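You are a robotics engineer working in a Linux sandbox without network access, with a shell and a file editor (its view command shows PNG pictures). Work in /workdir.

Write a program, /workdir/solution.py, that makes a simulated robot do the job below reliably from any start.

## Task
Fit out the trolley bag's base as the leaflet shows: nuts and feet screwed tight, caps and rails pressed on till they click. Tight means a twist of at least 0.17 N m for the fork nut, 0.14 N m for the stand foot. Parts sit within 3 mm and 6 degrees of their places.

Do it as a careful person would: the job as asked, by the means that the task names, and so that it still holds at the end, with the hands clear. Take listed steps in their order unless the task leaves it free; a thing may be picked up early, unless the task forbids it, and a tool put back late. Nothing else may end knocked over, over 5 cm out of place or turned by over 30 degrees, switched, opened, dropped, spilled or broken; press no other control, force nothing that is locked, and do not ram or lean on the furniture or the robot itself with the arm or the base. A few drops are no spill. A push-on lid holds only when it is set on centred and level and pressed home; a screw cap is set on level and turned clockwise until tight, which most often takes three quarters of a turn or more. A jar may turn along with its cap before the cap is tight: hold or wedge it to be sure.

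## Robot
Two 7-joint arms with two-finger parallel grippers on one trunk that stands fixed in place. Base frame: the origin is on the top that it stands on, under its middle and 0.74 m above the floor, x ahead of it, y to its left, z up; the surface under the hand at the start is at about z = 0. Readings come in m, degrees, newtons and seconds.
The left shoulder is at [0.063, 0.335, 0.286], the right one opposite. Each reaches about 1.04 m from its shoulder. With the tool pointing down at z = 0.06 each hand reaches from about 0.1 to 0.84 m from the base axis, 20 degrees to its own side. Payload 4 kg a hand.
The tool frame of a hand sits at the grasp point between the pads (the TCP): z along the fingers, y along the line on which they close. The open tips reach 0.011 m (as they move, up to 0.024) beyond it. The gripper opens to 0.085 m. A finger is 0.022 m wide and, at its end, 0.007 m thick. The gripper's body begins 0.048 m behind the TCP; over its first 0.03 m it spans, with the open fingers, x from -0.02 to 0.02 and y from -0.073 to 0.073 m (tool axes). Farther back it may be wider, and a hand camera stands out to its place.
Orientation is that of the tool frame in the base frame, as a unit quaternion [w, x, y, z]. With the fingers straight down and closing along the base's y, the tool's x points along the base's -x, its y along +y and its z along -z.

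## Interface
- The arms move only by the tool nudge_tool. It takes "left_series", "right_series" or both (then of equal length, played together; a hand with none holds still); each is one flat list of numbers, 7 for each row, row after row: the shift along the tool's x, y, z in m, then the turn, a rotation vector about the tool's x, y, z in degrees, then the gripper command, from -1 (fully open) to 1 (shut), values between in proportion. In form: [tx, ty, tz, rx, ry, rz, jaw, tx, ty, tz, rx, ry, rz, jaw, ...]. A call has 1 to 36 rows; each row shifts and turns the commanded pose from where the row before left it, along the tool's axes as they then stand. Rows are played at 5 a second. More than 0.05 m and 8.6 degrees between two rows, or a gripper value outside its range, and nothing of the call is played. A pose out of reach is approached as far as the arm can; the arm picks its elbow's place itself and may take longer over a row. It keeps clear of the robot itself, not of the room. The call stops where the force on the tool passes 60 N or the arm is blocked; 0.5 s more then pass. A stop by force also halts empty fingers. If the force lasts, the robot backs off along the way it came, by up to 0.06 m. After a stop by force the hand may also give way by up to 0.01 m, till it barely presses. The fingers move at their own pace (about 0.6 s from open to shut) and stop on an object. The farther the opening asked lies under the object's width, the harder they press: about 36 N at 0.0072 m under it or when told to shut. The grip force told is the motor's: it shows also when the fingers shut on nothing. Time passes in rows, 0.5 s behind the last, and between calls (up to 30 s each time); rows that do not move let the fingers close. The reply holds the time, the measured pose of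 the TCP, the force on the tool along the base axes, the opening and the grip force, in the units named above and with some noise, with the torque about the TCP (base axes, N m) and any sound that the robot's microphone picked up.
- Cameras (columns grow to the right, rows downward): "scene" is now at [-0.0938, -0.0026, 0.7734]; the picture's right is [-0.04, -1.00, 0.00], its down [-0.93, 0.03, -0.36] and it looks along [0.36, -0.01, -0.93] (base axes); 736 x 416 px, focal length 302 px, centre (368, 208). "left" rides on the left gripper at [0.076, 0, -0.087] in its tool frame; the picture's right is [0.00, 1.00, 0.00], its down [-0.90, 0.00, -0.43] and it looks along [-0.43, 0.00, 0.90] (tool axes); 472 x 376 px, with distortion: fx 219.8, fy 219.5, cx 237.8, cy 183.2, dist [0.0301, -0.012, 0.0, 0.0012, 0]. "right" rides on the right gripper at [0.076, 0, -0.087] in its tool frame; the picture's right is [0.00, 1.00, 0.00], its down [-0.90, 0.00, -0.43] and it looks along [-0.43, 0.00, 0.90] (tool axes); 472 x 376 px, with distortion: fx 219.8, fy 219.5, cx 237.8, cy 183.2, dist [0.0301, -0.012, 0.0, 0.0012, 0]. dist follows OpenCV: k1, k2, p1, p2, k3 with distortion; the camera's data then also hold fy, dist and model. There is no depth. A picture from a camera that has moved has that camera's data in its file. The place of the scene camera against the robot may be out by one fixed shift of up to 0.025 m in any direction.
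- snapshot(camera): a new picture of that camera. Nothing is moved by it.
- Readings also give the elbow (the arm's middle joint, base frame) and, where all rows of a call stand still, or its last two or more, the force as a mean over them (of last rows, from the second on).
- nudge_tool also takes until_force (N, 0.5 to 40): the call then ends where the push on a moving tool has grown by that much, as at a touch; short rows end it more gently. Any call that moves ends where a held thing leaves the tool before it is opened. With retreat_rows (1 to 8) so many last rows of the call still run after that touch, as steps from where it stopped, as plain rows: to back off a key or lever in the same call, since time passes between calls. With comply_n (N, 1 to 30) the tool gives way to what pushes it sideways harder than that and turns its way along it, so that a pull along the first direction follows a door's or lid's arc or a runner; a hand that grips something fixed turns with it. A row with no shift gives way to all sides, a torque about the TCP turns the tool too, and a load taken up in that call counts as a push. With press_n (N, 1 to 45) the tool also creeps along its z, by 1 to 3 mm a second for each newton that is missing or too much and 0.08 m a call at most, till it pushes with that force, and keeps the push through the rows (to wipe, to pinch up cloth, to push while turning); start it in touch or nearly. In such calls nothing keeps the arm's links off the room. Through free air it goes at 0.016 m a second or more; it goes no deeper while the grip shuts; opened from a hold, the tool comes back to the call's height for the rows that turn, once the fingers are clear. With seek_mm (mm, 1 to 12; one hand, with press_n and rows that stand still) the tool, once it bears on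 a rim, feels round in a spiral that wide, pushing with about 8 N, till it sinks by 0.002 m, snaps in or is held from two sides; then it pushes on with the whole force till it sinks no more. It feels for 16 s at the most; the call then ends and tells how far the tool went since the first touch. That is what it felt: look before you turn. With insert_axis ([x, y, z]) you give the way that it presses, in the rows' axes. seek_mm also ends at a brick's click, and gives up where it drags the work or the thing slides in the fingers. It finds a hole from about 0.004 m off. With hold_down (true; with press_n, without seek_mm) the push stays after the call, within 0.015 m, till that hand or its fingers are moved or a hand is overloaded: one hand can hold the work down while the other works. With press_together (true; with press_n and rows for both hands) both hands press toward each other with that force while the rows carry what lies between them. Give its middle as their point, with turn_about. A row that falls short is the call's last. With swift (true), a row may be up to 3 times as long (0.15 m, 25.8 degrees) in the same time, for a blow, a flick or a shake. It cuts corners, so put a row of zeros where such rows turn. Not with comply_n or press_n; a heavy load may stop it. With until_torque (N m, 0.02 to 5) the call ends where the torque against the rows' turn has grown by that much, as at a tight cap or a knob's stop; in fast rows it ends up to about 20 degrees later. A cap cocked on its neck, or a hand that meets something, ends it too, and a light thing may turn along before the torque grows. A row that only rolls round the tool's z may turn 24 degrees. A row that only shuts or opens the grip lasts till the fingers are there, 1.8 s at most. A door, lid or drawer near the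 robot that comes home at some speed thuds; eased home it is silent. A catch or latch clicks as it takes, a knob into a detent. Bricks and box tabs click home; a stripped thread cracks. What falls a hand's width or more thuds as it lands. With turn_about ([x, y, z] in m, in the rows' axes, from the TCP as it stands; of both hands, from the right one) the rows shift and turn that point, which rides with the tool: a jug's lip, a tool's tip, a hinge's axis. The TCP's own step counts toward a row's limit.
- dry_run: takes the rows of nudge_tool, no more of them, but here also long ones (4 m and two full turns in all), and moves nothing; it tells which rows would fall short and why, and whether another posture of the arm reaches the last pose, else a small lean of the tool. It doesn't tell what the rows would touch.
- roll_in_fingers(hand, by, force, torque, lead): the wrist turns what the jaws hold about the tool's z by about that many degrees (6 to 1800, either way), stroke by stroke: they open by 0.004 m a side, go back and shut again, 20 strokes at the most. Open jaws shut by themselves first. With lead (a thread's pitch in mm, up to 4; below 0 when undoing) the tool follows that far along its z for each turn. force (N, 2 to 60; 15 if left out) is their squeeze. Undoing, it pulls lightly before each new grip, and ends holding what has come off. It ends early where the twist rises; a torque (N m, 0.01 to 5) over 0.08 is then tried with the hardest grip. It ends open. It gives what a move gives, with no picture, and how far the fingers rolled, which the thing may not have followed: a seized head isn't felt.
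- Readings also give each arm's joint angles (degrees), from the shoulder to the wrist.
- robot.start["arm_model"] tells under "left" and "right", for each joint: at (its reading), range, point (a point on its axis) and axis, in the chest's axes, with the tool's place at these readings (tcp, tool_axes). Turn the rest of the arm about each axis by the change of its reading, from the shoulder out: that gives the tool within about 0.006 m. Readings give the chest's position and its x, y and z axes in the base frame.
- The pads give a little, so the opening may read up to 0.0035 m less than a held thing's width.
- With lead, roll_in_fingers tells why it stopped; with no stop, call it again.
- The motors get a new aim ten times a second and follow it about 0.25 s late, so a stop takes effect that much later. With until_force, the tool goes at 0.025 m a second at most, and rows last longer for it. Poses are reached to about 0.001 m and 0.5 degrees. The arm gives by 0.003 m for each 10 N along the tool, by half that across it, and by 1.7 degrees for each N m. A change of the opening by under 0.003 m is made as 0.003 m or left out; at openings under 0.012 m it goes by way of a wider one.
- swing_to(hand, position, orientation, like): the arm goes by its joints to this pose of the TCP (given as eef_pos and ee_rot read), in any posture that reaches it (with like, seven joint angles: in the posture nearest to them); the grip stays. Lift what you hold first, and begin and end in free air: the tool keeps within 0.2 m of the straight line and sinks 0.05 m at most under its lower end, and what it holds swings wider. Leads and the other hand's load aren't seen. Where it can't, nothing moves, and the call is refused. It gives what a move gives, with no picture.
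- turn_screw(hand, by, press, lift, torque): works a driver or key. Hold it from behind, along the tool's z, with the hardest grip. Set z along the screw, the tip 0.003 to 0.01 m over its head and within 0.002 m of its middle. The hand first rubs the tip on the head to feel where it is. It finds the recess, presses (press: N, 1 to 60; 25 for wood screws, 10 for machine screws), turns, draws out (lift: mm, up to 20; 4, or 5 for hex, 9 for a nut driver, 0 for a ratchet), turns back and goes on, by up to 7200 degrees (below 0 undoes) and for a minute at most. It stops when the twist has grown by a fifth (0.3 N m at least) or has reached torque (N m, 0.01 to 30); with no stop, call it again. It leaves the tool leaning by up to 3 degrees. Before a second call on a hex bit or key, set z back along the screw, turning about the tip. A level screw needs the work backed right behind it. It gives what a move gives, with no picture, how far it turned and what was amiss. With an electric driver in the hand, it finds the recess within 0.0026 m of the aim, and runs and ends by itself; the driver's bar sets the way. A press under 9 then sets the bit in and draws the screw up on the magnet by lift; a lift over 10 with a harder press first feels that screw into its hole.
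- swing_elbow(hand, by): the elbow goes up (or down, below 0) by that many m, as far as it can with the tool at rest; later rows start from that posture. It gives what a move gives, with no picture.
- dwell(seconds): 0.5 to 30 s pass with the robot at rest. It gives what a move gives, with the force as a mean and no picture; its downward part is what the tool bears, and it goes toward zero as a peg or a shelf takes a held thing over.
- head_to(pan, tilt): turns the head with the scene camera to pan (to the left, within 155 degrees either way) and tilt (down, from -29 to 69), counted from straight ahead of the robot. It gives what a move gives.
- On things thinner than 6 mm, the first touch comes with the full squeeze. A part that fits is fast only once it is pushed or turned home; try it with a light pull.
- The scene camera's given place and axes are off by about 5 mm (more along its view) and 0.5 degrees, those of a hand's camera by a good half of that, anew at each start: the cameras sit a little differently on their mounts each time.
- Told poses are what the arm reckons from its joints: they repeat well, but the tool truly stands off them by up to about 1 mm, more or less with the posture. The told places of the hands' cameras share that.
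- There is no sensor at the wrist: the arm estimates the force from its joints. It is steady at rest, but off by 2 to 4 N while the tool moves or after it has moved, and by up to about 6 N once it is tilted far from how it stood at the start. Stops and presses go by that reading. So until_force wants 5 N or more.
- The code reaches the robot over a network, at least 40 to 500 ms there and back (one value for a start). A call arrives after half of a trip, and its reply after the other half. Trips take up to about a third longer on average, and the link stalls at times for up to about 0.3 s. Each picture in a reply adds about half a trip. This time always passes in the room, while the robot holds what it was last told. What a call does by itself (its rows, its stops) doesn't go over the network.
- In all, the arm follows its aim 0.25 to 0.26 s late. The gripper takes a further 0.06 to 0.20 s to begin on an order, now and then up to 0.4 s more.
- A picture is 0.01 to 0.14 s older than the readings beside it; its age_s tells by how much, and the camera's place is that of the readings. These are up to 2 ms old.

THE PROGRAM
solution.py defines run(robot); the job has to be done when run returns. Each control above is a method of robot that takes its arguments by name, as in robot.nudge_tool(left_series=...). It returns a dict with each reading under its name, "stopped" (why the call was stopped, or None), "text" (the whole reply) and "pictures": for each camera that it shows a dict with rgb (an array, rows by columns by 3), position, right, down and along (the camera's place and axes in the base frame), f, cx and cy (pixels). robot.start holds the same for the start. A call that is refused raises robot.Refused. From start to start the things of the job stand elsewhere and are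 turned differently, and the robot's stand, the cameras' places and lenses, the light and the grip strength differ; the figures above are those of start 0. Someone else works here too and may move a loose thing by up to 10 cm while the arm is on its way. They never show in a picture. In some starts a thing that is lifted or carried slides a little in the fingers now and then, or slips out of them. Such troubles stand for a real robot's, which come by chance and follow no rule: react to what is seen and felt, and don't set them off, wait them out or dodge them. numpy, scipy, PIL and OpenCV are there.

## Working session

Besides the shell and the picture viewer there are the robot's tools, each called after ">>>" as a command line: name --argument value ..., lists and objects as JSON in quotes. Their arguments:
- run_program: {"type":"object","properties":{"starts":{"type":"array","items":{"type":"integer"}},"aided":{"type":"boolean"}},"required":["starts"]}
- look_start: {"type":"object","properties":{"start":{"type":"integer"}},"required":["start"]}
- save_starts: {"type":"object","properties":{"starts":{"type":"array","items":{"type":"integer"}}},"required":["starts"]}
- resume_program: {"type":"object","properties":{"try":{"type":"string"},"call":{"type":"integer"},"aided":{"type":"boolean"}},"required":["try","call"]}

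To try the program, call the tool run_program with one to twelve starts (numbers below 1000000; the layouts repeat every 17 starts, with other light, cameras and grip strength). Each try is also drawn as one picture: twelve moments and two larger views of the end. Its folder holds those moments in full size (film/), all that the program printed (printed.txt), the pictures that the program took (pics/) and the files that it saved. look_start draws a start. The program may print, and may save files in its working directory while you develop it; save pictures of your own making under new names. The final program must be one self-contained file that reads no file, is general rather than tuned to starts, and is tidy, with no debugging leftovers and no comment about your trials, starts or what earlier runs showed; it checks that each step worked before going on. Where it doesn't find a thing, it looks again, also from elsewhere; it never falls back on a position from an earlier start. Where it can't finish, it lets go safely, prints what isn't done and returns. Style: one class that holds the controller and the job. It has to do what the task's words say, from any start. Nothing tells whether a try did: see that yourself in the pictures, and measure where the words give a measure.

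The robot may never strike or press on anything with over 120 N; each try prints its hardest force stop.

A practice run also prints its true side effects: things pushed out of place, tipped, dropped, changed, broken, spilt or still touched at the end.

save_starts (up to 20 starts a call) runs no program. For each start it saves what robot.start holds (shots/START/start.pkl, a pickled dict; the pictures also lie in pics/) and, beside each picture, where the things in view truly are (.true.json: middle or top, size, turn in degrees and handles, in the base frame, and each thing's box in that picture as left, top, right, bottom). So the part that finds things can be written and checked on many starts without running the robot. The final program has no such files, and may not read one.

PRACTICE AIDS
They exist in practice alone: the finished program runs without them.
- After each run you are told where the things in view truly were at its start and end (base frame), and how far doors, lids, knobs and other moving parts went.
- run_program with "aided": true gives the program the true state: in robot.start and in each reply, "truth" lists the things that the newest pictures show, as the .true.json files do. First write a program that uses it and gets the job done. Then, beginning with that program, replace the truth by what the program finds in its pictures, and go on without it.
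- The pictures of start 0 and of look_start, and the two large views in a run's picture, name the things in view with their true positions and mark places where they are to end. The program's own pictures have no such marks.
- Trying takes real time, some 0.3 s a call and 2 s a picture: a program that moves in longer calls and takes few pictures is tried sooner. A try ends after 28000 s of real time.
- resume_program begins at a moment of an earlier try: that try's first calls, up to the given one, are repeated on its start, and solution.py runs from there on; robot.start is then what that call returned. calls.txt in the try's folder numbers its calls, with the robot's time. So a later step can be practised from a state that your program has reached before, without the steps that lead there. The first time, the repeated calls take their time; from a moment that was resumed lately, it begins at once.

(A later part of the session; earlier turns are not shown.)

```bash
cd /workdir && cat src/b_shape.py src/c_vision.py
```

```text
# ---------------------------------------------------------------- shapes, as unions of convex pieces

def box(x0, x1, y0, y1, z0, z1):
    return np.array(list(itertools.product((x0, x1), (y0, y1), (z0, z1))), float) * MM


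def lathe(profile, x=0.0, y=0.0, sides=32):
    """A convex body of revolution from (radius, height) pairs in mm."""
    angles = np.arange(sides) * 2 * np.pi / sides
    return np.array([(x + r * math.cos(a), y + r * math.sin(a), z) for r, z in profile for a in angles]) * MM


def rounded_box(half_x, half_y, radius, levels):
    """A slab with round upright corners; levels are (inset, height) pairs in mm."""
    points = []
    for (inset, z), quarter, step in itertools.product(levels, range(4), range(7)):
        a, middle = (quarter + step / 6) * np.pi / 2, (quarter + 0.5) * np.pi / 2
        points.append((math.copysign(half_x - radius, math.cos(middle)) + (radius - inset) * math.cos(a),
                       math.copysign(half_y - radius, math.sin(middle)) + (radius - inset) * math.sin(a), z))
    return np.array(points) * MM


def ring(centre, normal, radius):
    """The rim of a hole or of a coloured disc, in mm."""
    return np.array(centre, float) * MM, np.array(normal, float), radius * MM, False


def band(height, radius):
    """A groove or a change of colour round a body of revolution, in mm."""
    return Z * height * MM, Z, radius * MM, True


def make_shape(pieces, rings=(), spacing=1.5, crease=50):
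    """Bounding planes of each piece, and points along all edges with the normals of their two faces."""
    planes, rows = [], []
    for points in pieces:
        hull = ConvexHull(points)
        planes.append(np.unique(hull.equations.round(6) + 0.0, axis=0))
        for face, neighbours in enumerate(hull.neighbors):
            for corner, other in enumerate(neighbours):
                n1, n2 = hull.equations[face, :3], hull.equations[other, :3]
                if other > face and n1 @ n2 < 0.9999:
                    a, b = points[np.delete(hull.simplices[face], corner)]
                    length = np.linalg.norm(b - a)
                    count = max(1, round(length / (spacing * MM)))
                    rows += [np.r_[a + (b - a) * (k + 0.5) / count, (b - a) / length, n1, n2,
                                   angle_between(n1, n2) > crease, length / count] for k in range(count)]
    for centre, normal, radius, radial in rings:
        u = aligning(Z, normal)[:3, 0]
        v = np.cross(normal, u)
        count = max(12, round(2 * np.pi * radius / (spacing * MM)))
        for a in np.arange(count) * 2 * np.pi / count:
            spoke = u * math.cos(a) + v * math.sin(a)
            face = spoke if radial else normal
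            rows.append(np.r_[centre + radius * spoke, np.cross(normal, spoke), face, face, 1, 2 * np.pi * radius / count])
    rows = np.array(rows)
    corners = np.vstack(pieces)
    middle = (corners.min(0) + corners.max(0)) / 2
    return Bag(pieces=pieces, planes=planes, low=corners.min(0), high=corners.max(0), points=rows[:, :3], tangents=rows[:, 3:6], face1=rows[:, 6:9],
               face2=rows[:, 9:12], sharp=rows[:, 12] > 0, lengths=rows[:, 13], corners=corners, middle=middle,
               radius=np.linalg.norm(corners - middle, axis=1).max())


def skin(pieces, spacing):
    """Points all over the surface of convex pieces, about so many mm apart."""
    points = []
    for piece in pieces:
        for a, b, c in piece[ConvexHull(piece).simplices]:
            count = math.ceil(max(np.linalg.norm([b - a, c - a, c - b], axis=1)) / (0.6 * spacing * MM))
            shares = np.argwhere(np.tri(count + 1)[::-1]) / count
            points.append(a + shares @ [b - a, c - a])
    points = np.vstack(points)
    middle = points.mean(0)
    points = points[np.argsort(-np.linalg.norm(points - middle, axis=1))]
    return points[np.unique((points / (spacing * MM)).round(), axis=0, return_index=True)[1]]


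def first_hit(shape, eye, rays):
    """Where eye + t * ray first enters the shape (t; infinite for a miss), in the shape's frame."""
    best, towards = np.full(len(rays), np.inf), shape.middle - eye
    near = np.flatnonzero(towards @ towards - (unit(rays) @ towards) ** 2 < shape.radius ** 2)
    for planes in shape.planes:
        slope = rays[near] @ planes[:, :3].T
        slope[np.abs(slope) < 1e-12] = 1e-12
        t = -(planes[:, :3] @ eye + planes[:, 3]) / slope
        enter, leave = np.where(slope < 0, t, -np.inf).max(1), np.where(slope > 0, t, np.inf).min(1)
        best[near] = np.where((enter < leave) & (leave > 0), np.minimum(best[near], enter), best[near])
    return best


def clearance(shape, points):
    """A lower bound of each point's distance from the shape; below zero inside it."""
    return np.min([(points @ planes[:, :3].T + planes[:, 3]).max(1) for planes in shape.planes], axis=0)


def gap_to(shape, pose, points, within):
    """The least clearance of the points from a placed shape, if under `within`."""
    local = (points - pose[:3, 3]) @ pose[:3, :3]
    near = local[((local > shape.low - within) & (local < shape.high + within)).all(1)]
    return min(within, clearance(shape, near).min()) if len(near) else within


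def along_segment(a, b, points):
    """Each point's distance from the segment between a and b."""
    share = np.clip((points - a) @ (b - a) / ((b - a) @ (b - a)), 0, 1)
    return np.linalg.norm(points - a - share[:, None] * (b - a), axis=1)


# ---------------------------------------------------------------- cameras and model fitting

def make_view(picture, mount):
    """A picture with its camera; `mount` is how the camera truly sits against its told place."""
    axes = Rotation.from_matrix(np.array([picture["right"], picture["down"], picture["along"]], float).T)
    told = pose_of(picture["position"], axes.as_matrix())
    return Bag(told=told, pose=told @ mount, focal=np.array([picture["f"], picture.get("fy", picture["f"])]),
               centre=np.array([picture["cx"], picture["cy"]]), dist=np.array(picture.get("dist", np.zeros(5)), float),
               image=np.array(picture["rgb"], np.float32), matter=None, blind=None)


def project(view, points):
    local = (np.asarray(points, float).reshape(-1, 3) - view.pose[:3, 3]) @ view.pose[:3, :3]
    x, y = (local[:, :2] / np.maximum(local[:, 2:], 1e-3)).clip(-1.9, 1.9).T
    k1, k2, p1, p2, _ = view.dist
    r2 = x * x + y * y
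    gain = 1 + k1 * r2 + k2 * np.minimum(r2, 2.5) ** 2
    return np.c_[x * gain + 2 * p1 * x * y + p2 * (r2 + 2 * x * x),
                 y * gain + 2 * p2 * x * y + p1 * (r2 + 2 * y * y)] * view.focal + view.centre


def rays_through(view, pixels):
    matrix = np.array([[view.focal[0], 0, view.centre[0]], [0, view.focal[1], view.centre[1]], [0, 0, 1]])
    flat = cv2.undistortPoints(np.array(pixels, float).reshape(-1, 1, 2), matrix, view.dist).reshape(-1, 2)
    return np.c_[flat, np.ones(len(flat))] @ view.pose[:3, :3].T


def on_level(view, pixels, height):
    rays = rays_through(view, pixels)
    return view.pose[:3, 3] + rays * (height - view.pose[2, 3]) / np.minimum(rays[:, 2:], -1e-3)


def in_frame(view, pixels, border=3):
    return ((pixels >= border) & (pixels < np.array(view.image.shape[1::-1]) - border)).all(-1)


def sample(image, pixels):
    pixels = np.asarray(pixels, np.float32)
    if not len(pixels):
        return np.zeros(pixels.shape[:-1] + image.shape[2:], image.dtype)
    flat = pixels.reshape(len(pixels), -1, 2)
    values = cv2.remap(image, flat[..., 0], flat[..., 1], cv2.INTER_LINEAR, borderMode=cv2.BORDER_REPLICATE)
    return values.reshape(pixels.shape[:-1] + image.shape[2:])


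def seen_edges(shape, pose, view, others=()):
    """The shape's edge points that this view shows, each with its pixel and its normal in the picture."""
    eye = carry(inverse(pose), view.pose[:3, 3])
    rays = shape.points - eye
    front1, front2 = (rays * shape.face1).sum(1) < 0, (rays * shape.face2).sum(1) < 0
    index = np.flatnonzero((front1 != front2) | (front1 & shape.sharp))
    rays, limb = rays[index], (front1 != front2)[index]
    across = unit(np.cross(rays, shape.tangents[index]))
    across *= np.where((across * (shape.face1 + shape.face2)[index]).sum(1) < 0, -1, 1)[:, None]
    depth = np.linalg.norm(rays, axis=1)
    keep = first_hit(shape, eye, rays + across * 0.05 * MM) > 1 - 0.6 * MM / depth
    outline = limb & np.isinf(first_hit(shape, eye, rays + across * (depth * 1.5 / view.focal[0])[:, None]))
    world = carry(pose, shape.points[index])
    pixels = project(view, world)
    along = project(view, world + shape.tangents[index] @ pose[:3, :3].T * 0.1 * MM) - pixels
    scale = np.linalg.norm(along, axis=1) + 1e-9
    normals = np.c_[-along[:, 1], along[:, 0]] / scale[:, None]
    outward = project(view, world + across @ pose[:3, :3].T * 0.1 * MM) - pixels
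    normals *= np.where((normals * outward).sum(1) < 0, -1, 1)[:, None]
    keep &= in_frame(view, pixels) & ((world - view.pose[:3, 3]) @ view.pose[:3, 2] > 0.02)
    if view.blind is not None and keep.any():
        keep &= sample(view.blind, pixels) == 0
    for other, other_pose in others:
        if keep.any():
            back = inverse(other_pose)
            other_eye = carry(back, view.pose[:3, 3])
            keep[keep] = first_hit(other, other_eye, carry(back, world[keep]) - other_eye) > 1 - 0.6 * MM / depth[keep]
    weights = np.minimum(shape.lengths[index] * scale / (0.1 * MM), 4.0) / 2
    return Bag(points=shape.points[index][keep], pixels=pixels[keep], normals=normals[keep], outline=outline[keep],
               weights=weights[keep])


def seek_edges(view, edges, reach):
    """For each edge point, how far along its normal the picture's edge lies, and how clear it is (0 to 1)."""
    steps = np.arange(-reach - 2, reach + 2.01, 0.5)
    line = edges.pixels[:, None] + edges.normals[:, None] * steps[:, None]
    side = edges.normals[:, None, ::-1] * (-0.7, 0.7)
    profile = sum(sample(view.image, line + side * k) for k in (-1, 0, 1)) / 3
    slope = np.linalg.norm(profile[:, 4:] + profile[:, 3:-1] - profile[:, 1:-3] - profile[:, :-4], axis=2) / 3
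    inner = slope[:, 1:-1]
    places = steps[3:-3]
    merit = np.where((inner >= slope[:, :-2]) & (inner > slope[:, 2:]), inner / (inner + 10), 0)
    if view.matter is not None:
        matter = sample(view.matter, line)
        drop = matter[:, :-6] - matter[:, 6:]
        merit *= np.where(edges.outline[:, None], np.clip(0.45 + 0.8 * drop, 0.1, 1), 1)
    best = (merit * np.exp(-0.5 * (places / reach) ** 2)).argmax(1)
    row = np.arange(len(best))
    before, peak, after = slope[row, best], slope[row, best + 1], slope[row, best + 2]
    offsets = places[best] + 0.25 * np.clip((after - before) / (2 * peak - before - after + 1e-6), -1, 1)
    return offsets, np.where(merit[row, best] > 0, np.clip((peak - 2.5) / 6, 0, 1), 0)


def stiffness(spreads, axes=np.eye(3)):
    """The weight of a belief in a pose, from its spreads in mm along these axes and in degrees about them."""
    frame = np.kron(np.eye(2), axes[:3, :3])
    return frame @ np.diag(np.r_[np.array(spreads[:3]) * MM, np.radians(spreads[3:])] ** -2.0) @ frame.T


def twist_between(start, end):
    return np.r_[end[:3, 3] - start[:3, 3], rotation_vector(end[:3, :3] @ start[:3, :3].T)]


def refine(shape, pose, views, reaches, belief, others=(), camera=None, swell=0.001):
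    """Pulls the shape's edges onto those of the pictures, held by a belief (a pose and its stiffness).

    With `camera`, the stiffness of the belief that the camera sits as told, its mount is fitted as well,
    and with it the arm's small error in each view. Glare may move the whole outline by about `swell` pixels.
    """
    unknowns, beliefs = [pose], [belief]
    if camera is not None:
        unknowns += [inverse(views[0].told) @ views[0].pose] + [np.eye(4)] * len(views)
        beliefs += [(np.eye(4), camera)] + [(np.eye(4), stiffness((0.5, 0.5, 0.5, 0.1, 0.1, 0.1)))] * len(views)
    hold = block_diag(*(weight for _, weight in beliefs), swell ** -2)
    for reach in reaches:
        rows, found = [], []
        for index, view in enumerate(views):
            edges = seen_edges(shape, unknowns[0], view, others)
            world, told = carry(unknowns[0], edges.points), view.told[:3, :3]
            pull = np.array([((project(view, world + 0.1 * MM * axis) - edges.pixels) * edges.normals).sum(1)
                             for axis in (X, Y, Z)]).T / (0.1 * MM)
            blocks = [np.c_[pull, np.cross(world - unknowns[0][:3, 3], pull)]]
            if camera is not None:
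                ride = -np.c_[pull @ told, np.cross(world - view.pose[:3, 3], pull) @ told]
                blocks += [ride] + [ride * (k == index) for k in range(len(views))]
            rows.append(np.c_[np.hstack(blocks), edges.outline])
            found.append(np.c_[(*seek_edges(view, edges, reach), edges.weights)] if len(world) else np.zeros((0, 3)))
        rows, (offsets, clear, weights) = np.vstack(rows), np.vstack(found).T
        wanted = np.concatenate([twist_between(now, then) for now, (then, _) in zip(unknowns, beliefs)] + [[0]])
        step = np.zeros(len(hold))
        for tolerance in reach * np.array([1, 0.6, 0.4, 0.3, 0.25, 0.25]):
            trust = weights * clear / (1 + ((offsets - rows @ step) / tolerance) ** 2) ** 2 / max(0.7, 0.2 * reach) ** 2
            normal = rows.T @ (rows * trust[:, None]) + hold
            step = np.linalg.solve(normal, rows.T @ (trust * offsets) + hold @ wanted)
        unknowns = [twisted(now, twist) for now, twist in zip(unknowns, step[:-1].reshape(-1, 6))]
        for view, error in zip(views, unknowns[2:]):
            view.pose = view.told @ error @ unknowns[1]
    agreed = (weights * clear * np.exp(-0.5 * ((offsets - rows @ step) / 0.7) ** 2)).sum()
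    return Bag(pose=unknowns[0], mount=unknowns[:2][-1], agreed=agreed, length=weights.sum(),
               share=agreed / max(weights.sum(), 1e-9), spread=np.sqrt(np.diag(np.linalg.inv(normal))))
```

```bash
cd /workdir && cat src/d_arm.py src/f_find.py
```

```text
# ---------------------------------------------------------------- the arms

def other_hand(hand):
    return HANDS[hand == "left"]


def make_arm(model, chest):
    """The arm's joint axes with all joints at zero, in the base frame."""
    undo, axes, points = pose_of(chest), [], []
    for at, point, axis in zip(model["at"], np.array(model["point"]), np.array(model["axis"])):
        axes.append(undo[:3, :3] @ unit(axis))
        points.append(carry(undo, point))
        undo = undo @ pose_of(point) @ turn(axis, -at) @ pose_of(-point)
    axes, points = np.array(axes), np.array(points)
    tool = undo @ pose_of(model["tcp"], np.array(model["tool_axes"]).T)
    return Bag(axes=axes, points=points, tool=tool, signs=np.sign(axes.sum(1)), limits=np.array(model["range"]),
               shoulder=np.r_[points[0, :2], points[1, 2]], upper=points[3, 2] - points[1, 2],
               fore=points[5, 2] - points[3, 2], wrist=tool[2, 3] - points[5, 2])


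def forward(arm, joints):
    """The tool's pose, and the shoulder, elbow and wrist, at these joint angles."""
    pose, places = np.eye(4), []
    for angle, point, axis in zip(np.radians(joints), arm.points, arm.axes):
        places.append(pose[:3, :3] @ point + pose[:3, 3])
        spin = rotation(axis * angle)
        pose = pose @ pose_of(point - spin @ point, spin)
    return pose @ arm.tool, np.array(places)[1::2]


def postures(arm, tool, swivels):
    """Joint angles and elbow places that reach the pose, with the elbow swung from straight up by each angle."""
    line = tool[:3, 3] - arm.wrist * tool[:3, 2] - arm.shoulder
    span = np.linalg.norm(line)
    if not 0.2 < span < arm.upper + arm.fore - 0.01:
        return np.zeros((0, 7)), np.zeros((0, 3))
    along = (span ** 2 + arm.upper ** 2 - arm.fore ** 2) / (2 * span)
    side = unit(np.cross(line, Z) + 1e-9)
    swivels = np.radians(swivels)[:, None]
    upper = line / span * along + math.sqrt(arm.upper ** 2 - along ** 2) * (
        np.cos(swivels) * np.cross(side, line / span) + np.sin(swivels) * side)
    found = []
    for lean in (1, -1):
        q1 = np.arctan2(lean * upper[:, 1], lean * upper[:, 0])
        q2 = lean * np.arccos(upper[:, 2] / arm.upper)
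        frame = Rotation.from_euler("ZY", np.c_[q1, q2])
        fore = frame.inv().apply(line - upper)
        q3, q4 = np.arctan2(fore[:, 1], fore[:, 0]), np.arccos(fore[:, 2] / arm.fore)
        rest = (frame * Rotation.from_euler("ZY", np.c_[q3, q4])).inv().as_matrix() @ tool[:3, :3] @ arm.tool[:3, :3].T
        for bend in (1, -1):
            found.append(np.c_[q1, q2, q3, q4, np.arctan2(bend * rest[:, 1, 2], bend * rest[:, 0, 2]),
                               bend * np.arccos(rest[:, 2, 2].clip(-1, 1)),
                               np.arctan2(bend * rest[:, 2, 1], -bend * rest[:, 2, 0])])
    return np.degrees(np.vstack(found)) * arm.signs, np.tile(arm.shoulder + upper, (4, 1))


def tip_reach(width):
    """How far the finger tips reach beyond the TCP at this opening."""
    return (math.sqrt(57.5 ** 2 - (width / MM / 2 - 5.7) ** 2) - 33) * MM


@functools.lru_cache(None)
def hand_model(millimetres):
    """The hand at this opening in the tool frame: the pieces that its camera sees, and points all over it."""
    def both_sides(half, outline):
        return [np.array([(x, side * y, z) for x in (-half, half) for y, z in outline]) * MM for side in (1, -1)]

    gap, tip = millimetres / 2, tip_reach(millimetres * MM) / MM
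    knuckle = 60 + 15 * millimetres / 85
    fingers = (both_sides(11, [(gap, tip), (gap + 7.3, tip), (gap, tip - 38), (gap + 7.3, tip - 38)])
               + both_sides(8, [(gap + 7, tip - 4), (gap + 14, tip - 12), (gap + 16, tip - 45), (gap + 2, tip - 45)]))
    links = (both_sides(14, [(gap + 10, tip - 42), (gap + 31, tip - 45), (knuckle, -67), (knuckle - 8, -92), (30, -80)])
             + both_sides(19.5, [(gap, tip - 43), (gap + 15, tip - 43), (22, -66), (5, -62)]))
    palm = [box(-16, 16, -20, 20, -80, -48), lathe([(38, -170), (38, -72), (25, -60)], sides=12)]
    fittings = [box(30, 97, -15, 15, -118, -84), box(-55, -28, -22, 22, -118, -84), box(0, 80, -44, 44, -168, -140)]
    return Bag(shape=make_shape(fingers + links + palm, spacing=100), fingers=skin(fingers, 4),
               body=skin(links + palm + fittings, 12))


# ---------------------------------------------------------------- telling parts from the bench

SURFACES = np.array([(81, 109, 95), (180, 151, 112), (203, 66, 83)], np.float32)  # mat, wood, pan
COARSE = 4


def ramp(value, low, high):
    return np.clip((value - low) / (high - low), 0, 1)


def widened(mask, pixels):
    return cv2.dilate(mask.astype(np.uint8), cv2.getStructuringElement(cv2.MORPH_ELLIPSE, (2 * pixels + 1,) * 2)) > 0


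def redness(view):
    red, green, blue = view.image.transpose(2, 0, 1)
    return ((red > 1.8 * green) & (blue > 0.85 * green)).astype(np.float32)


def spot_pan(view):
    """The pose of the red patch that has the pan's size, or None."""
    _, labels, stats, _ = cv2.connectedComponentsWithStats(redness(view).astype(np.uint8))
    for label in np.flatnonzero(stats[1:, cv2.CC_STAT_AREA] > 1000) + 1:
        points = on_level(view, np.argwhere(labels == label)[:, ::-1], PAN_TOP)[:, :2]
        centre, sides, angle = cv2.minAreaRect(points.astype(np.float32))
        if np.abs(np.sort(sides) - (PAN.high - PAN.low)[:2]).sum() < 0.05:
            return shift(*centre, PAN_TOP) @ turn(Z, (angle + 90 * (sides[0] > sides[1]) + 90) % 180 - 90)
    return None


def levelled(pan):
    return shift(*pan[:2, 3], PAN_TOP) @ turn(Z, heading(pan[:3, 0]))


def draw(canvas, shape, pixels):
    """Fills the shape's pieces, given the pixels of all its corners."""
    for piece in np.split((pixels * 16).round().astype(np.int32), np.cumsum([len(piece) for piece in shape.pieces[:-1]], dtype=int)):
        cv2.fillConvexPoly(canvas, cv2.convexHull(piece), 1, cv2.LINE_8, 4)
    return canvas


def silhouette(view, shape, pose):
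    canvas, corners = np.zeros(view.image.shape[:2], np.uint8), carry(pose, shape.corners)
    if ((corners - view.pose[:3, 3]) @ view.pose[:3, 2]).max() > 0.02:
        draw(canvas, shape, project(view, corners))
    return canvas > 0


def read_colours(view, pan):
    """Marks where the view is blocked, and how much each pixel differs from the bare bench."""
    height, width = view.image.shape[:2]
    grid = np.mgrid[:height // COARSE, :width // COARSE][::-1].reshape(2, -1).T * COARSE + (COARSE - 1) / 2
    eye, rays = view.pose[:3, 3], unit(rays_through(view, grid))

    def hit(shape, pose=pan):
        return first_hit(shape, carry(inverse(pose), eye), rays @ pose[:3, :3])

    def picture(mask):
        return cv2.resize(mask.reshape(height // COARSE, -1).astype(np.float32), (width, height)) > 0.3

    ground = carry(inverse(pan), on_level(view, grid, 0))[:, :2]
    blocked = ((ground < WORK_AREA.min(0)[:2]) | (ground > WORK_AREA.max(0)[:2])).any(1)
    for solid in ((BACKDROP, pan), *view.hands):
        blocked |= np.isfinite(hit(*solid))
    for start, end, radius in view.links:
        balls = np.linspace(start, end, 2 + int(np.linalg.norm(end - start) / 0.025)) - eye
        blocked |= ((balls ** 2).sum(1) - np.maximum(rays @ balls.T, 0) ** 2 < (radius - 0.007) ** 2).any(1)
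    view.blind = widened(picture(blocked), 3).astype(np.uint8)
    on_pan, on_holders = hit(PAN), hit(HOLDERS)
    view.busy = (widened(picture((on_holders < on_pan) | np.isfinite(hit(LETTERING))), 2)
                 | widened(silhouette(view, STUDS, pan), 3))
    surface = np.where(on_pan < on_holders, 2, np.isfinite(np.minimum(hit(BOARD), on_pan)).astype(int))
    smooth = cv2.GaussianBlur(view.image, (0, 0), 0.7)
    shown = ~blocked if (~blocked).sum() > 50 else np.ones(len(grid), bool)
    smooth /= np.median(sample(smooth, grid[shown]) / SURFACES[surface[shown]], axis=0).clip(0.2).astype(np.float32)
    near = [widened(picture(surface == k), 5) for k in range(3)]
    difference = np.full((height, width), 9, np.float32)
    palette = [(SURFACES[0], near[0], 0.4), (SURFACES[1], near[1], 0.5)]
    palette += [(SURFACES[2] + sheen, near[2], 0.25) for sheen in (-20, 0, 25)]
    palette += [(SURFACES[2] + share * (SURFACES[k] - SURFACES[2]), near[2] & near[k], 0.4)
                for k in (0, 1) for share in (0.25, 0.5, 0.75)]
    for colour, where, shade in palette:
        light = np.clip(smooth[where] @ colour / (colour @ colour), shade, 1.4)[:, None]
        off = np.linalg.norm(smooth[where] / light - colour, axis=1) / np.linalg.norm(colour)
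        difference[where] = np.minimum(difference[where], off)
    view.matter, view.tone = ramp(difference, 0.045, 0.105).astype(np.float32), smooth
    view.likeness = {kind.colours: likeness(view, kind.colours) for kind in KINDS}


def likeness(view, colours):
    """For each pixel, from -1 to 1, whether it may show a part of these colours."""
    red, green, blue = view.tone.transpose(2, 0, 1)
    yellow = ramp(1 - blue / (green + 8), 0.4, 0.55) * ramp(green / (red + 8), 0.5, 0.65)
    bright = (red + green + blue) / 3
    fitting = {"yellow": yellow, "shiny": (1 - yellow) * ramp(bright, 25, 75), "grey": (1 - yellow) * ramp(bright, 5, 45) * ramp(bright, 220, 160),
               "dark": (1 - yellow) * ramp(bright, 150, 80)}[colours]
    bare = 0.35 if colours == "shiny" else 1
    return (view.matter * (1.5 * fitting - 0.5) - bare * (1 - view.matter)).astype(np.float32)


def weigh(view, others):
    """Prepares the view's evidence for parts beyond those that are known."""
    taken = np.zeros(view.blind.shape, bool)
    for shape, pose in others:
        taken |= silhouette(view, shape, pose)
    view.trust = (np.where(view.busy, 0.3, 1) * (view.blind == 0) * ~widened(taken, 2)).astype(np.float32)
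    view.evidence = {colours: like * view.trust for colours, like in view.likeness.items()}


def ground_under(pan, points):
    x, y = carry(inverse(pan), points)[:, :2].T
    inside = [(x > shape.low[0]) & (x < shape.high[0]) & (y > shape.low[1]) & (y < shape.high[1]) for shape in (PAN, BOARD)]
    return np.select(inside, (PAN_TOP, BOARD_TOP), 0)


def settled(kind, rest, pose, pan):
    """The pose let down on the bench on that rest, tipping over the board's edge where its middle lies beyond it."""
    middle = carry(pose, kind.skin.mean(0))
    pose = pose_of(middle) @ aligning(pose[:3, :3] @ rest, -Z) @ pose_of(-middle) @ pose
    x, y = carry(inverse(pan), middle)[:2]
    edges = [(x - BOARD.high[0], Y), (BOARD.low[0] - x, -Y), (y - BOARD.high[1], -X), (BOARD.low[1] - y, X)]
    hinge, best = pan[:3, :3] @ max(edges, key=lambda edge: edge[0])[1], None
    for angle in range(0, 56, 2):
        tipped = pose_of(middle) @ turn(hinge, angle) @ pose_of(-middle) @ pose
        points = carry(tipped, kind.skin)
        lift = (ground_under(pan, points) - points[:, 2]).max()
        if best and lift > best[0] + 0.2 * MM:
            break
        if not best or lift < best[0] - 0.02 * MM:
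            best = lift, moved(tipped, Z * lift)
    return best[1]


def stances(kind, rest):
    """The part on this rest at all headings, its middle over the origin."""
    base = aligning(rest, -Z)
    base[:3, 3] = -carry(base, kind.shape.middle)
    base[2, 3] -= carry(base, kind.shape.corners)[:, 2].min()
    poses = [turn(Z, yaw) @ base for yaw in range(0, 360, 15)]
    half = any(apart(poses[0] @ twin, poses[12])[1] < 5 for twin in kind.twins)
    return poses[:1] if kind.round and abs(rest[2]) == 1 else poses[:12] if half else poses


def screen(views, place, kinds, reach):
    """Slides each stance's shadow over the views' evidence near the place; yields the best scores and poses."""
    cell = 2 * MM
    half, moves = 60, round(reach / cell)
    steps = np.arange(-half - moves, half + moves + 1) * cell
    plane = place + np.stack(np.meshgrid(steps, steps, 0), -1).reshape(-1, 3)
    flattened = []
    for view in views:
        pixels = project(view, plane).reshape(len(steps), -1, 2)
        inside = in_frame(view, pixels, 0)
        flattened.append({colours: sample(evidence, pixels) * inside for colours, evidence in view.evidence.items()})
    for kind in kinds:
        for rest in kind.rests:
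            tried = []
            for stance in stances(kind, rest):
                corners, total = carry(stance, kind.shape.corners), 0
                for view, flat in zip(views, flattened):
                    eye = view.pose[:3, 3] - place
                    shadow = (eye + (corners - eye) * (eye[2] / np.maximum(eye[2] - corners[:, 2:], 0.01)))[:, :2]
                    shadow = np.clip(shadow / cell + half, 0, 2 * half)
                    (left, top), (right, bottom) = shadow.min(0).astype(int), shadow.max(0).astype(int) + 1
                    template = draw(np.zeros((bottom - top, right - left), np.float32), kind.shape, shadow - (left, top))
                    total += cv2.matchTemplate(flat[kind.colours][top:bottom + 2 * moves, left:right + 2 * moves],
                                               template, cv2.TM_CCORR)
                _, score, _, (x, y) = cv2.minMaxLoc(total)
                tried.append((score, moved(stance, place + np.array([x - moves, y - moves, 0]) * cell)))
            while tried:
                score, pose = max(tried, key=lambda entry: entry[0])
                yield score, kind, rest, pose
                tried = [entry for entry in tried if apart(entry[1], pose)[1] > (40 if kind.shape.radius < 0.02 else 130)]


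def pixel_size(view, point):
    return np.linalg.norm(point - view.pose[:3, 3]) / view.focal[0]


def scored(fit, kind, views):
    """Adds how well the fitted part explains the views."""
    fit.kind, fit.area, fit.cover = kind, 1e-9, 0
    for view in views:
        inside = silhouette(view, kind.shape, fit.pose)
        fit.area += view.trust[inside].sum()
        fit.cover += view.evidence[kind.colours][inside].sum()
    fit.score = fit.cover + 12 * (fit.agreed - 0.4 * fit.length)
    return fit


def plausible(fit):
    return fit.cover > max(0.15, 0.85 - fit.share) * fit.area and fit.share > 0.35 and fit.score > 60


def examine(kind, pose, views, pan, others, rest=None, spreads=(10, 10, 1, 0.7, 0.7, 15), slack=0.008, rounds=2):
    """Fits a part near the pose; given a rest, it lies on the bench with that side down."""
    middle = carry(pose, kind.shape.middle)
    reach = np.clip(slack / min(pixel_size(view, middle) for view in views), 3, 14)
    for _ in range(rounds):
        if rest is not None:
            pose = settled(kind, rest, pose, pan)
        fit = refine(kind.shape, pose, views, (reach, max(2, reach / 2)), (pose, stiffness(spreads)), others)
        pose, reach = fit.pose, max(2, reach / 3)
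    fit.rest = rest
    return scored(fit, kind, views)


def identify(views, place, pan, others, kinds=KINDS, reach=0.036):
    """The fits of the parts that may lie near the place."""
    def best_first(fits):
        return sorted(fits, key=lambda fit: -fit.score)

    place = np.r_[place[:2], ground_under(pan, [place])]
    ranked = sorted(screen(views, place, kinds, reach), key=lambda entry: -entry[0])
    rough = best_first(examine(kind, pose, views, pan, others, rest, slack=kind.shape.radius / 6 + 0.002, rounds=1)
                       for score, kind, rest, pose in ranked[:30] if score > 0.55 * ranked[0][0] > 0)
    fits = [examine(fit.kind, fit.pose, views, pan, others, fit.rest, slack=0.003) for fit in rough[:7]]
    for fit in fits:
        fit.score -= 0.12 * abs(fit.score) * (fit.rest @ fit.kind.rests[0] < 0.99)
    for kind, pose in CRADLES:
        if kind in kinds and np.linalg.norm(carry(pan @ pose, kind.shape.middle)[:2] - place[:2]) < reach + 0.01:
            fits.append(examine(kind, pan @ pose, views, pan, others, spreads=(1, 3, 0.5, 1, 1, 2)))
            fits[-1].score *= 1.5
    for fit in best_first(fits)[:2]:
        points = carry(fit.pose, fit.kind.skin)
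        props = [(HOLDERS, pan), (STUDS, pan), *others[1:]]
        if fit.share < 0.65 and (np.ptp(ground_under(pan, np.vstack([points + 0.004 * way for way in (X, -X, Y, -Y)]))) > 0
                                 or any(gap_to(*prop, points, 0.004) < 0.004 for prop in props)
                                 or any(along_segment(a, b, points).min() < radius + 0.004 for a, b, radius in views[0].links)):
            fits.append(examine(fit.kind, fit.pose, views, pan, others, spreads=(5, 5, 4, 15, 15, 15), rounds=3))
            fits[-1].score -= 0.1 * abs(fits[-1].score) + 80
    return fits


def visible(view, points, others):
    """Which of the points the view shows."""
    pixels = project(view, points)
    seen = in_frame(view, pixels) & (sample(view.blind, pixels) == 0)
    for shape, pose in others:
        eye = carry(inverse(pose), view.pose[:3, 3])
        seen &= first_hit(shape, eye, carry(inverse(pose), points) - eye) > 0.995
    return seen


def blobs(view, pan):
    """The places where the view shows matter that no known part explains, the largest first."""
    mask = cv2.morphologyEx((view.matter * view.trust > 0.5).astype(np.uint8), cv2.MORPH_OPEN, np.ones((3, 3), np.uint8))
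    depth = cv2.distanceTransform(mask, cv2.DIST_L2, 3)
    count, labels = cv2.connectedComponents(mask)
    inland = ~widened(np.pad(view.blind[1:-1, 1:-1], 1, constant_values=1), 7)
    found = []
    for label in np.flatnonzero(np.bincount(labels[inland], minlength=count)[1:] >= 12) + 1:
        pixels = np.argwhere(labels == label)[:, ::-1]
        depths = depth[labels == label]
        core = pixels[depths.argmax()]
        level = ground_under(pan, on_level(view, core, PAN_TOP + 0.008))[0]
        if level < PAN_TOP:
            level = min(BOARD_TOP, ground_under(pan, on_level(view, core, BOARD_TOP + 0.01))[0])
        points = on_level(view, pixels, level + 0.012)
        size = pixel_size(view, points[depths.argmax()])
        near = points[np.linalg.norm(points - points[depths.argmax()], axis=1) < 0.045]
        if depths.max() * size > 3 * MM and len(near) * size ** 2 > 90 * MM ** 2:
            found.append((len(near) * size ** 2, near.mean(0)))
    return [place for _, place in sorted(found, key=lambda entry: -entry[0])]


def righting_angle(kind, rest, towards):
    """How far the part may be tipped off this rest, towards a direction in it, and still surely fall back."""
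    downs = np.array([turn(np.cross(rest, towards), angle)[:3, :3] @ rest for angle in range(0, 70, 2)])
    heights = ((kind.skin - kind.skin.mean(0)) @ downs.T).max(0)
    return 2 * np.argmax(np.diff(heights[3:], append=0) < 0) - 2
```

```bash
cd /workdir && cat src/g_job.py src/i_plan.py
```

```text
# ---------------------------------------------------------------- the controller and the job

OPEN = 0.085
TRAVEL_HEIGHT = 0.125
APPROACH = 0.055
MAX_LEAN = 58
TOUCH = 6
TIGHT = {NUT: 0.25, FOOT: 0.2}
CAMERA = pose_of((0.0763, 0, -0.0866), np.array([[0, 1, 0], [-0.9028, 0, -0.4301], [-0.4301, 0, 0.9028]]).T)
MAST = [(np.array(a), np.array(b), radius) for a, b, radius in (
    ((0, 0, 0), (0, 0, 0.05), 0.055), ((0.045, 0, 0.125), (-0.08, 0, 0.1), 0.047), ((0, 0, 0.13), (-0.17, 0, 0.7), 0.04))]
RETRIES = np.array([(0, 0), (0, 0), (1.5, 0), (-1.5, 0), (0, 1.5), (0, -1.5), (3, 0), (-3, 0)]) * MM
CELLS = np.mgrid[-0.33:0.24:0.02, -0.61:0.62:0.02, 0:1].T[0]


class Stuck(Exception):
    """A step that didn't work."""


class Fitter:
    def __init__(self, robot):
        self.robot = robot
        self.state = dict(robot.start)
        self.arms = {hand: make_arm(robot.start["arm_model"][hand], robot.start["chest position"]) for hand in HANDS}
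        self.jaws = dict.fromkeys(HANDS, OPEN)
        self.aims = {hand: self.tool(hand) for hand in HANDS}
        self.parked = set()
        self.resting = {hand: self.links(hand, self.ranked_postures(hand, self.park_pose(hand))[0][1]) for hand in HANDS}
        self.mounts = {camera: np.eye(4) for camera in (*HANDS, "scene")}
        self.offsets = {hand: (self.tool(hand) @ CAMERA)[:3, 3] - robot.start["pictures"][hand]["position"] for hand in HANDS}
        self.pan = None
        self.slots = make_slots()
        self.parts = []
        self.unseen = np.ones(CELLS.shape[:2])
        self.held = None
        self.clicks = 0

    # ------------------------------------------------------------ talking to the robot

    def call(self, control, **arguments):
        try:
            reply = getattr(self.robot, control)(**arguments)
        except self.robot.Refused as refusal:
            raise Stuck(str(refusal)) from None
        self.state.update(reply)
        self.clicks += bool(re.search(r"heard:.*(snap|click)", reply["text"]))
        if self.held and self.width(self.held.hand) < self.held.width - 0.008:
            self.lose()
        return reply

    def lose(self):
        held, self.held = self.held, None
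        self.aims[held.hand] = self.tool(held.hand)
        self.suspect(self.tool(held.hand)[:3, 3])
        raise Stuck(f"the {held.kind.name} slipped out of the fingers")

    def tool(self, hand):
        return pose_of(self.state[hand + "_eef_pos"], Rotation.from_quat(np.roll(self.state[hand + "_ee_rot"], -1)).as_matrix())

    def joints(self, hand):
        return np.array(self.state[hand + "_joint angles"])

    def width(self, hand):
        return self.state[hand + "_gripper_width"]

    def note_aim(self, hand, pose):
        """Notes where the arm is told to be, which is finer than its readings unless it didn't get there."""
        distance, angle = apart(pose, self.tool(hand))
        self.aims[hand] = pose if distance < 3 * MM and angle < 2 else self.tool(hand)

    def play(self, hand, rows, **options):
        """Plays rows of a shift, a turn and an opening."""
        self.parked.discard(hand)
        for first in range(0, len(rows), 36):
            batch = np.array(rows[first:first + 36], float)
            self.jaws[hand] = batch[-1, 6]
            batch[:, 6] = np.clip(1 - 2 * batch[:, 6] / OPEN, -1, 1)
            reply = self.call("nudge_tool", **{hand + "_series": batch.ravel().tolist()}, **options)
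            if reply["stopped"]:
                break
        return reply

    def slide(self, hand, goal, step=0.025, opening=None, **options):
        """Moves in a straight line; returns why it stopped short, if it did."""
        start = self.aims[hand]
        change = inverse(start) @ goal
        spin = rotation_vector(change)
        count = max(1, math.ceil(max(np.linalg.norm(change[:3, 3]) / step, np.degrees(np.linalg.norm(spin)) / 8)))
        opening = self.jaws[hand] if opening is None else opening
        stopped = self.play(hand, [[*rotation(-spin * k / count) @ change[:3, 3] / count, *np.degrees(spin) / count, opening]
                                   for k in range(count)], **options)["stopped"]
        way = twist_between(start, goal)
        got = twist_between(start, self.tool(hand))[:3] @ way[:3] / (way[:3] @ way[:3] + 1e-12)
        self.note_aim(hand, twisted(start, way * got) if stopped else goal)
        return stopped

    def feel(self, hand, goal, step=0.005):
        """Moves in a straight line till something is touched; returns how far short of the goal it ends."""
        way = unit(goal[:3, 3] - self.aims[hand][:3, 3])
        self.slide(hand, goal, step, until_force=TOUCH)
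        return (goal[:3, 3] - self.tool(hand)[:3, 3]) @ way

    def press(self, hand, force):
        self.play(hand, [[0] * 7] * 5, press_n=force)
        self.aims[hand] = self.aims[hand] @ shift(z=(inverse(self.aims[hand]) @ self.tool(hand))[2, 3])

    def grip(self, hand, opening):
        return self.play(hand, [[0] * 6 + [opening]])

    # ------------------------------------------------------------ what is in the way

    def things(self, but=None):
        """The shapes and poses of the loose and the mounted parts."""
        return ([(part.kind.shape, part.pose) for part in self.parts if part is not but]
                + [(slot.kind.shape, self.pan @ slot.pose) for slot in self.slots if slot.filled and slot is not but])

    def obstacles(self, but=None):
        bench = () if self.pan is None else (TABLE, PAN, STUDS, BOARD, HOLDERS)
        return [(shape, self.pan) for shape in bench] + self.things(but)

    def links(self, hand, joints):
        """The arm as capsules from its foot to its finger tips."""
        tool, (shoulder, elbow, wrist) = forward(self.arms[hand], joints)
        return [(shoulder * (1, 1, 0), shoulder, 0.055), (shoulder, elbow, 0.055), (elbow, wrist, 0.05),
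                (wrist, carry(tool, -0.15 * Z), 0.045), (carry(tool, (0.015, 0, -0.13)), carry(tool, -0.04 * Z), 0.085)]

    def has_room(self, points, obstacles, gap):
        """Whether the points keep that far from all the obstacles."""
        points = points[points[:, 2] < TRAVEL_HEIGHT + gap]
        if not len(points):
            return True
        low, high = points.min(0), points.max(0)
        for shape, pose in obstacles:
            middle = carry(pose, shape.middle)
            if np.linalg.norm(middle - middle.clip(low, high)) < shape.radius + gap and gap_to(shape, pose, points, gap) < gap:
                return False
        return True

    def hand_has_room(self, tool, opening, obstacles, gap, back=0.0):
        """Whether the hand keeps that gap at the pose, and on its way there from farther back."""
        model, way = hand_model(round(opening / MM)), np.arange(0, back + MM, APPROACH / 3)[:, None, None] * Z
        return all(self.has_room(carry(tool, (points - way).reshape(-1, 3)), obstacles, gap + spare)
                   for points, spare in ((model.fingers, 0), (model.body, 0.003)))

    def arm_is_clear(self, hand, joints, other_links, body):
        """Whether the arm and these points of its hand keep off the robot itself and the furniture."""
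        def near_furniture(points, gap):
            return self.pan is not None and gap_to(BACKDROP, self.pan, points, gap) < gap

        own = self.links(hand, joints)
        if near_furniture(body, 0.015) or any(along_segment(a, b, body).min() < radius + 0.006
                                              for a, b, radius in MAST + other_links + own[:2]):
            return False
        for index, (start, end, thickness) in enumerate(own[1:4]):
            spine = np.linspace(start, end, 8)
            if spine[:, 2].min() < thickness + (0.06 if index == 2 else TRAVEL_HEIGHT) or near_furniture(spine, 0.07):
                return False
            others = MAST + other_links + own[:1] * (index == 2)
            if any(along_segment(a, b, spine).min() < radius + thickness + 0.01 for a, b, radius in others):
                return False
        return True

    def ranked_postures(self, hand, tool, start=None):
        """(cost, joints) of the postures that reach the pose, easiest first; the way from `start` counts too."""
        arm, swivels = self.arms[hand], np.arange(-60.0, 61, 15)
        joints = postures(arm, tool, swivels)[0]
        spare = np.minimum(joints - arm.limits[:, 0], arm.limits[:, 1] - joints)
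        cost = (np.resize(np.abs(swivels), len(joints)) / 15 + np.abs(joints[:, [2, 4]]).sum(1) / 60
                + (np.maximum(0, (20, 20, 20, 8, 20, 15, 20) - spare) / 4).sum(1))
        if start is not None:
            cost += np.abs(joints - start).max(1, initial=0) / 40
        return [(cost[k], joints[k]) for k in np.argsort(cost) if spare[k].min() > 1.5]

    def posture(self, hand, tool, opening, start=None, within=360):
        """The easiest posture for the pose that keeps clear, as (cost, joints), or None."""
        body = carry(tool, hand_model(round(opening / MM)).body)
        for cost, joints in self.ranked_postures(hand, tool, start)[:3]:
            if ((start is None or np.abs(joints - start).max() < within)
                    and self.arm_is_clear(hand, joints, self.resting[other_hand(hand)], body)):
                return cost, joints
        return None

    def outline(self, hand):
        """Points on the hand and what it holds, in the tool frame."""
        model = hand_model(round(self.width(hand) / MM))
        load = [carry(self.held.in_hand, self.held.kind.skin)] if self.held and self.held.hand == hand else []
        return np.vstack([model.body, model.fingers[::4], *load])

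    # ------------------------------------------------------------ getting about

    def raised(self, hand, tool, height=TRAVEL_HEIGHT):
        return moved(tool, Z * max(0, height - carry(tool, self.outline(hand))[:, 2].min()))

    def swing_is_clear(self, hand, end):
        start, points, other = self.joints(hand), self.outline(hand), other_hand(hand)
        other_links, obstacles = self.links(other, self.joints(other)), self.obstacles()
        for joints in np.linspace(start, end, 2 + int(np.abs(end - start).max() / 5))[1:]:
            cloud = carry(forward(self.arms[hand], joints)[0], points)
            if (cloud[:, 2].min() < 0.09 or not self.has_room(cloud, obstacles, 0.015)
                    or not self.arm_is_clear(hand, joints, other_links, cloud)):
                return False
        return True

    def swing(self, hand, goal, like=None):
        """Swings to the pose if the way is clear, into a posture like the given one."""
        for _, joints in self.ranked_postures(hand, goal, self.joints(hand) if like is None else like)[:5]:
            if (like is None or np.abs(joints - like).max() < 100) and self.swing_is_clear(hand, joints):
                self.parked.discard(hand)
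                held = self.held
                try:
                    self.call("swing_to", hand=hand, position=goal[:3, 3].tolist(), like=joints.tolist(),
                              orientation=np.roll(Rotation.from_matrix(goal[:3, :3]).as_quat(), 1).tolist())
                except Stuck:
                    if held is not self.held:
                        raise
                    continue
                self.note_aim(hand, goal)
                return apart(self.tool(hand), goal)[0] < 0.01
        return False

    def lift(self, hand, height=TRAVEL_HEIGHT):
        lifted = self.raised(hand, self.aims[hand], height)
        if apart(lifted, self.aims[hand])[0] > 0.004 and self.ranked_postures(hand, lifted):
            self.slide(hand, lifted)

    def travel(self, hand, goal, like=None, make_way=True):
        """Lifts the hand clear, takes it over and lets it down to the pose."""
        if make_way:
            self.park(other_hand(hand))
        for height in TRAVEL_HEIGHT + np.array([0, 0.05, 0.12]):
            self.lift(hand, height)
            if self.swing(hand, self.raised(hand, goal, height), like):
                break
        else:
            stops = [shift(x, SIDES[hand] * y, 0.32) @ pointing_down(yaw)
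                     for x, y in ((0.42, 0.3), (0.35, 0.05)) for yaw in (180, 90, -90)]
            if not any(self.swing(hand, stop) and self.swing(hand, self.raised(hand, goal), like) for stop in stops):
                raise Stuck(f"the {hand} hand finds no clear way")
        if apart(self.tool(hand), goal)[0] > 0.004:
            self.slide(hand, goal)

    def park_pose(self, hand):
        return shift(0.27, SIDES[hand] * 0.58, 0.33) @ pointing_down(SIDES[hand] * -60)

    def park(self, hand):
        if hand not in self.parked:
            self.travel(hand, self.park_pose(hand), make_way=False)
            self.parked.add(hand)

    # ------------------------------------------------------------ planning grasps

    def jaw_room(self, tool, width, obstacles, own):
        """How wide the fingers may stand on their way to the pose, as (cost, opening), or None."""
        if not self.hand_has_room(tool, width, obstacles, 0.5 * MM):
            return None
        for cost, margin, gap in ((0, 16, 5), (0.7, 12, 3.5), (1.5, 8, 2.2), (3, 6, 1.2)):
            opening = min(OPEN, width + margin * MM)
            if all(self.hand_has_room(moved(tool, Z * lift * MM), opening, obstacles + own, (lift + 0.4) * MM, APPROACH)
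                   for lift in (gap, 0)):
                return cost, opening
        return None

    def access(self, hand, options, width, obstacles, own=(), start=None, further=lambda tool: [], load=None):
        """The easiest of the options, (cost, tool pose), at which the hand can come in and grip that width.

        The arm must also get to the `further` poses from there, and a load must have room around it.
        """
        ranked = [(cost + reach[0], cost, tool) for cost, tool in options for reach in self.ranked_postures(hand, tool, start)[:1]]
        best = None
        for least, cost, tool in sorted(ranked, key=lambda entry: entry[0]):
            if best and least >= best.cost:
                break
            if load is not None and not self.has_room(carry(moved(tool, Z * 0.012), load), obstacles, 0.011):
                continue
            jaws = self.jaw_room(tool, width, obstacles, list(own))
            reach = jaws and self.posture(hand, tool, jaws[1], start)
            if not reach:
                continue
            back = tool @ shift(z=-APPROACH)
            onward = [moved(tool, Z * 0.1), back, moved(back, Z * max(0, TRAVEL_HEIGHT + 0.03 - back[2, 3])), *further(tool)]
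            if all(self.posture(hand, pose, jaws[1], reach[1], 95) for pose in onward):
                cost += jaws[0] + reach[0] + 4 * (not self.in_sight(hand, reach[1], tool[:3, 3]))
                if not best or cost < best.cost:
                    best = Bag(cost=cost, hand=hand, tool=tool, opening=jaws[1], joints=reach[1])
        return best

    def picking(self, part, hand, grasp, near=None):
        """The easiest way to take the part with this grasp, or one near a given pose."""
        tools = part.pose @ part.kind.twins @ grasp.pose
        options = [(grasp.cost + lean / 12, tool) for lean, tool in zip(lean_of(tools), tools) if lean <= MAX_LEAN
                   and (near is None or (np.array(apart(tool, near)) < (0.025, 25)).all())]
        return options and self.access(hand, options, grasp.width, self.obstacles(part), [(part.kind.shape, part.pose)],
                                       self.joints(hand))

    def placing(self, slot, hand, grasp, start=None, lean_limit=1):
        """The easiest way to bring a part so grasped into the slot."""
        def further(tool):
            rolls = (-65, -30, 30, 65) if slot.kind in TIGHT else ()
            return [self.before(slot, tool)] + [tool @ turn(Z, roll) for roll in rolls]

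        tools = self.pan @ slot.pose @ slot.kind.twins @ grasp.pose
        inward = (slot.kind is AXLE_CAP) * (tools[:, :3, 0] @ self.way(slot) < 0)
        options = [(lean / 5 + 6 * hidden, tool) for lean, hidden, tool in zip(lean_of(tools), inward, tools)
                   if lean <= lean_limit + 30 * (slot.kind is WHEEL)]
        return options and self.access(hand, options, grasp.width, self.obstacles(slot), start=start, further=further)

    def way(self, slot):
        return self.pan[:3, :3] @ slot.way

    def before(self, slot, tool):
        return moved(tool, -slot.free * self.way(slot))

    def stands(self, kind, grasp, rest):
        """(cost, tool pose) for setting the part down on that rest at the origin, upright or tipped within reason."""
        along = grasp.pose[:3, 2]
        rest = max(kind.twins[:, :3, :3] @ rest, key=lambda down: down @ along)
        full = angle_between(rest, along)
        for lean in sorted({min(full, limit) for limit in (37, 45, 52, MAX_LEAN)}):
            tipped = full - lean
            if tipped > 45 or (tipped > 0 and tipped > righting_angle(kind, rest, along)):
                continue
            pose = aligning(turn(np.cross(rest, along), tipped)[:3, :3] @ rest if tipped else rest, -Z)
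            pose[:3, 3] = -carry(pose, kind.shape.middle)
            part_low = carry(pose, kind.shape.corners)[:, 2].min()
            hand_low = min(carry(pose @ grasp.pose, hand_model(round(grasp.width / MM) + wider).fingers)[:, 2].min() for wider in (0, 6))
            drop = max(0, part_low - hand_low + 0.7 * MM)
            if drop < 4 * MM:
                yield lean / 12 + tipped / 6 + drop / MM, moved(pose @ grasp.pose, Z * (drop - part_low))

    def staging(self, kind, hand, grasp, rest, but=None, start=None):
        """The easiest way to set a part so grasped down on that rest, where both hands can get at it."""
        options = []
        for (cost, stand), place in itertools.product(self.stands(kind, grasp, rest), carry(self.pan, SPARE_PLACES)):
            one_sided = sum(not 0.23 < np.linalg.norm((place - arm.shoulder)[:2]) < 0.68 for arm in self.arms.values())
            place = pose_of((*place[:2], ground_under(self.pan, [place])[0]), self.pan[:3, :3])
            options += [(cost + 6 * one_sided, place @ turn(Z, yaw) @ stand) for yaw in range(0, 360, 30)]
        return options and self.access(hand, options, grasp.width, self.obstacles(but), start=start,
                                       load=carry(inverse(grasp.pose), kind.skin))

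    def plan_direct(self, slot, part, hand):
        plans = []
        for grasp in part.kind.grasps:
            if (all(grasp.cost + 3 < plan.cost for plan in plans) and (place := self.placing(slot, hand, grasp))
                    and (pick := self.picking(part, hand, grasp))):
                plans.append(Bag(cost=pick.cost + place.cost, part=part, grasp=grasp, pick=pick, rest=None))
        return plans

    def plan_staged(self, part, hand, rest):
        ranked = []
        for grasp in part.kind.grasps:
            lean = lean_of(part.pose @ part.kind.twins @ grasp.pose).min()
            if lean <= MAX_LEAN:
                ranked += [(grasp.cost + lean / 12 + cost, grasp) for cost, _ in sorted(
                    self.stands(part.kind, grasp, rest), key=lambda stand: stand[0])[:1]]
        plans = []
        for _, grasp in sorted(ranked, key=lambda entry: entry[0]):
            if len(plans) < 2 and (pick := self.picking(part, hand, grasp)) and (
                    stage := self.staging(part.kind, hand, grasp, rest, part)):
                plans.append(Bag(cost=pick.cost + stage.cost, part=part, grasp=grasp, pick=pick, rest=rest))
        return plans

    def plan(self, slot):
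        """How to take a part for the slot: straight there if possible, else to set it down more handily first."""
        kind = slot.kind
        pairs = list(itertools.product([part for part in self.parts if part.kind is kind], HANDS))
        plans = [plan for part, hand in pairs for plan in self.plan_direct(slot, part, hand)]
        for rest in kind.rests:
            plans = plans or [plan for part, hand in pairs for plan in self.plan_staged(part, hand, rest)]
        return min(plans, default=None,
                   key=lambda plan: plan.cost + 2 * (other_hand(plan.pick.hand) not in self.parked) + 4 * plan.part.failures
                   + 8 * (plan.part.share < 0.5))
```

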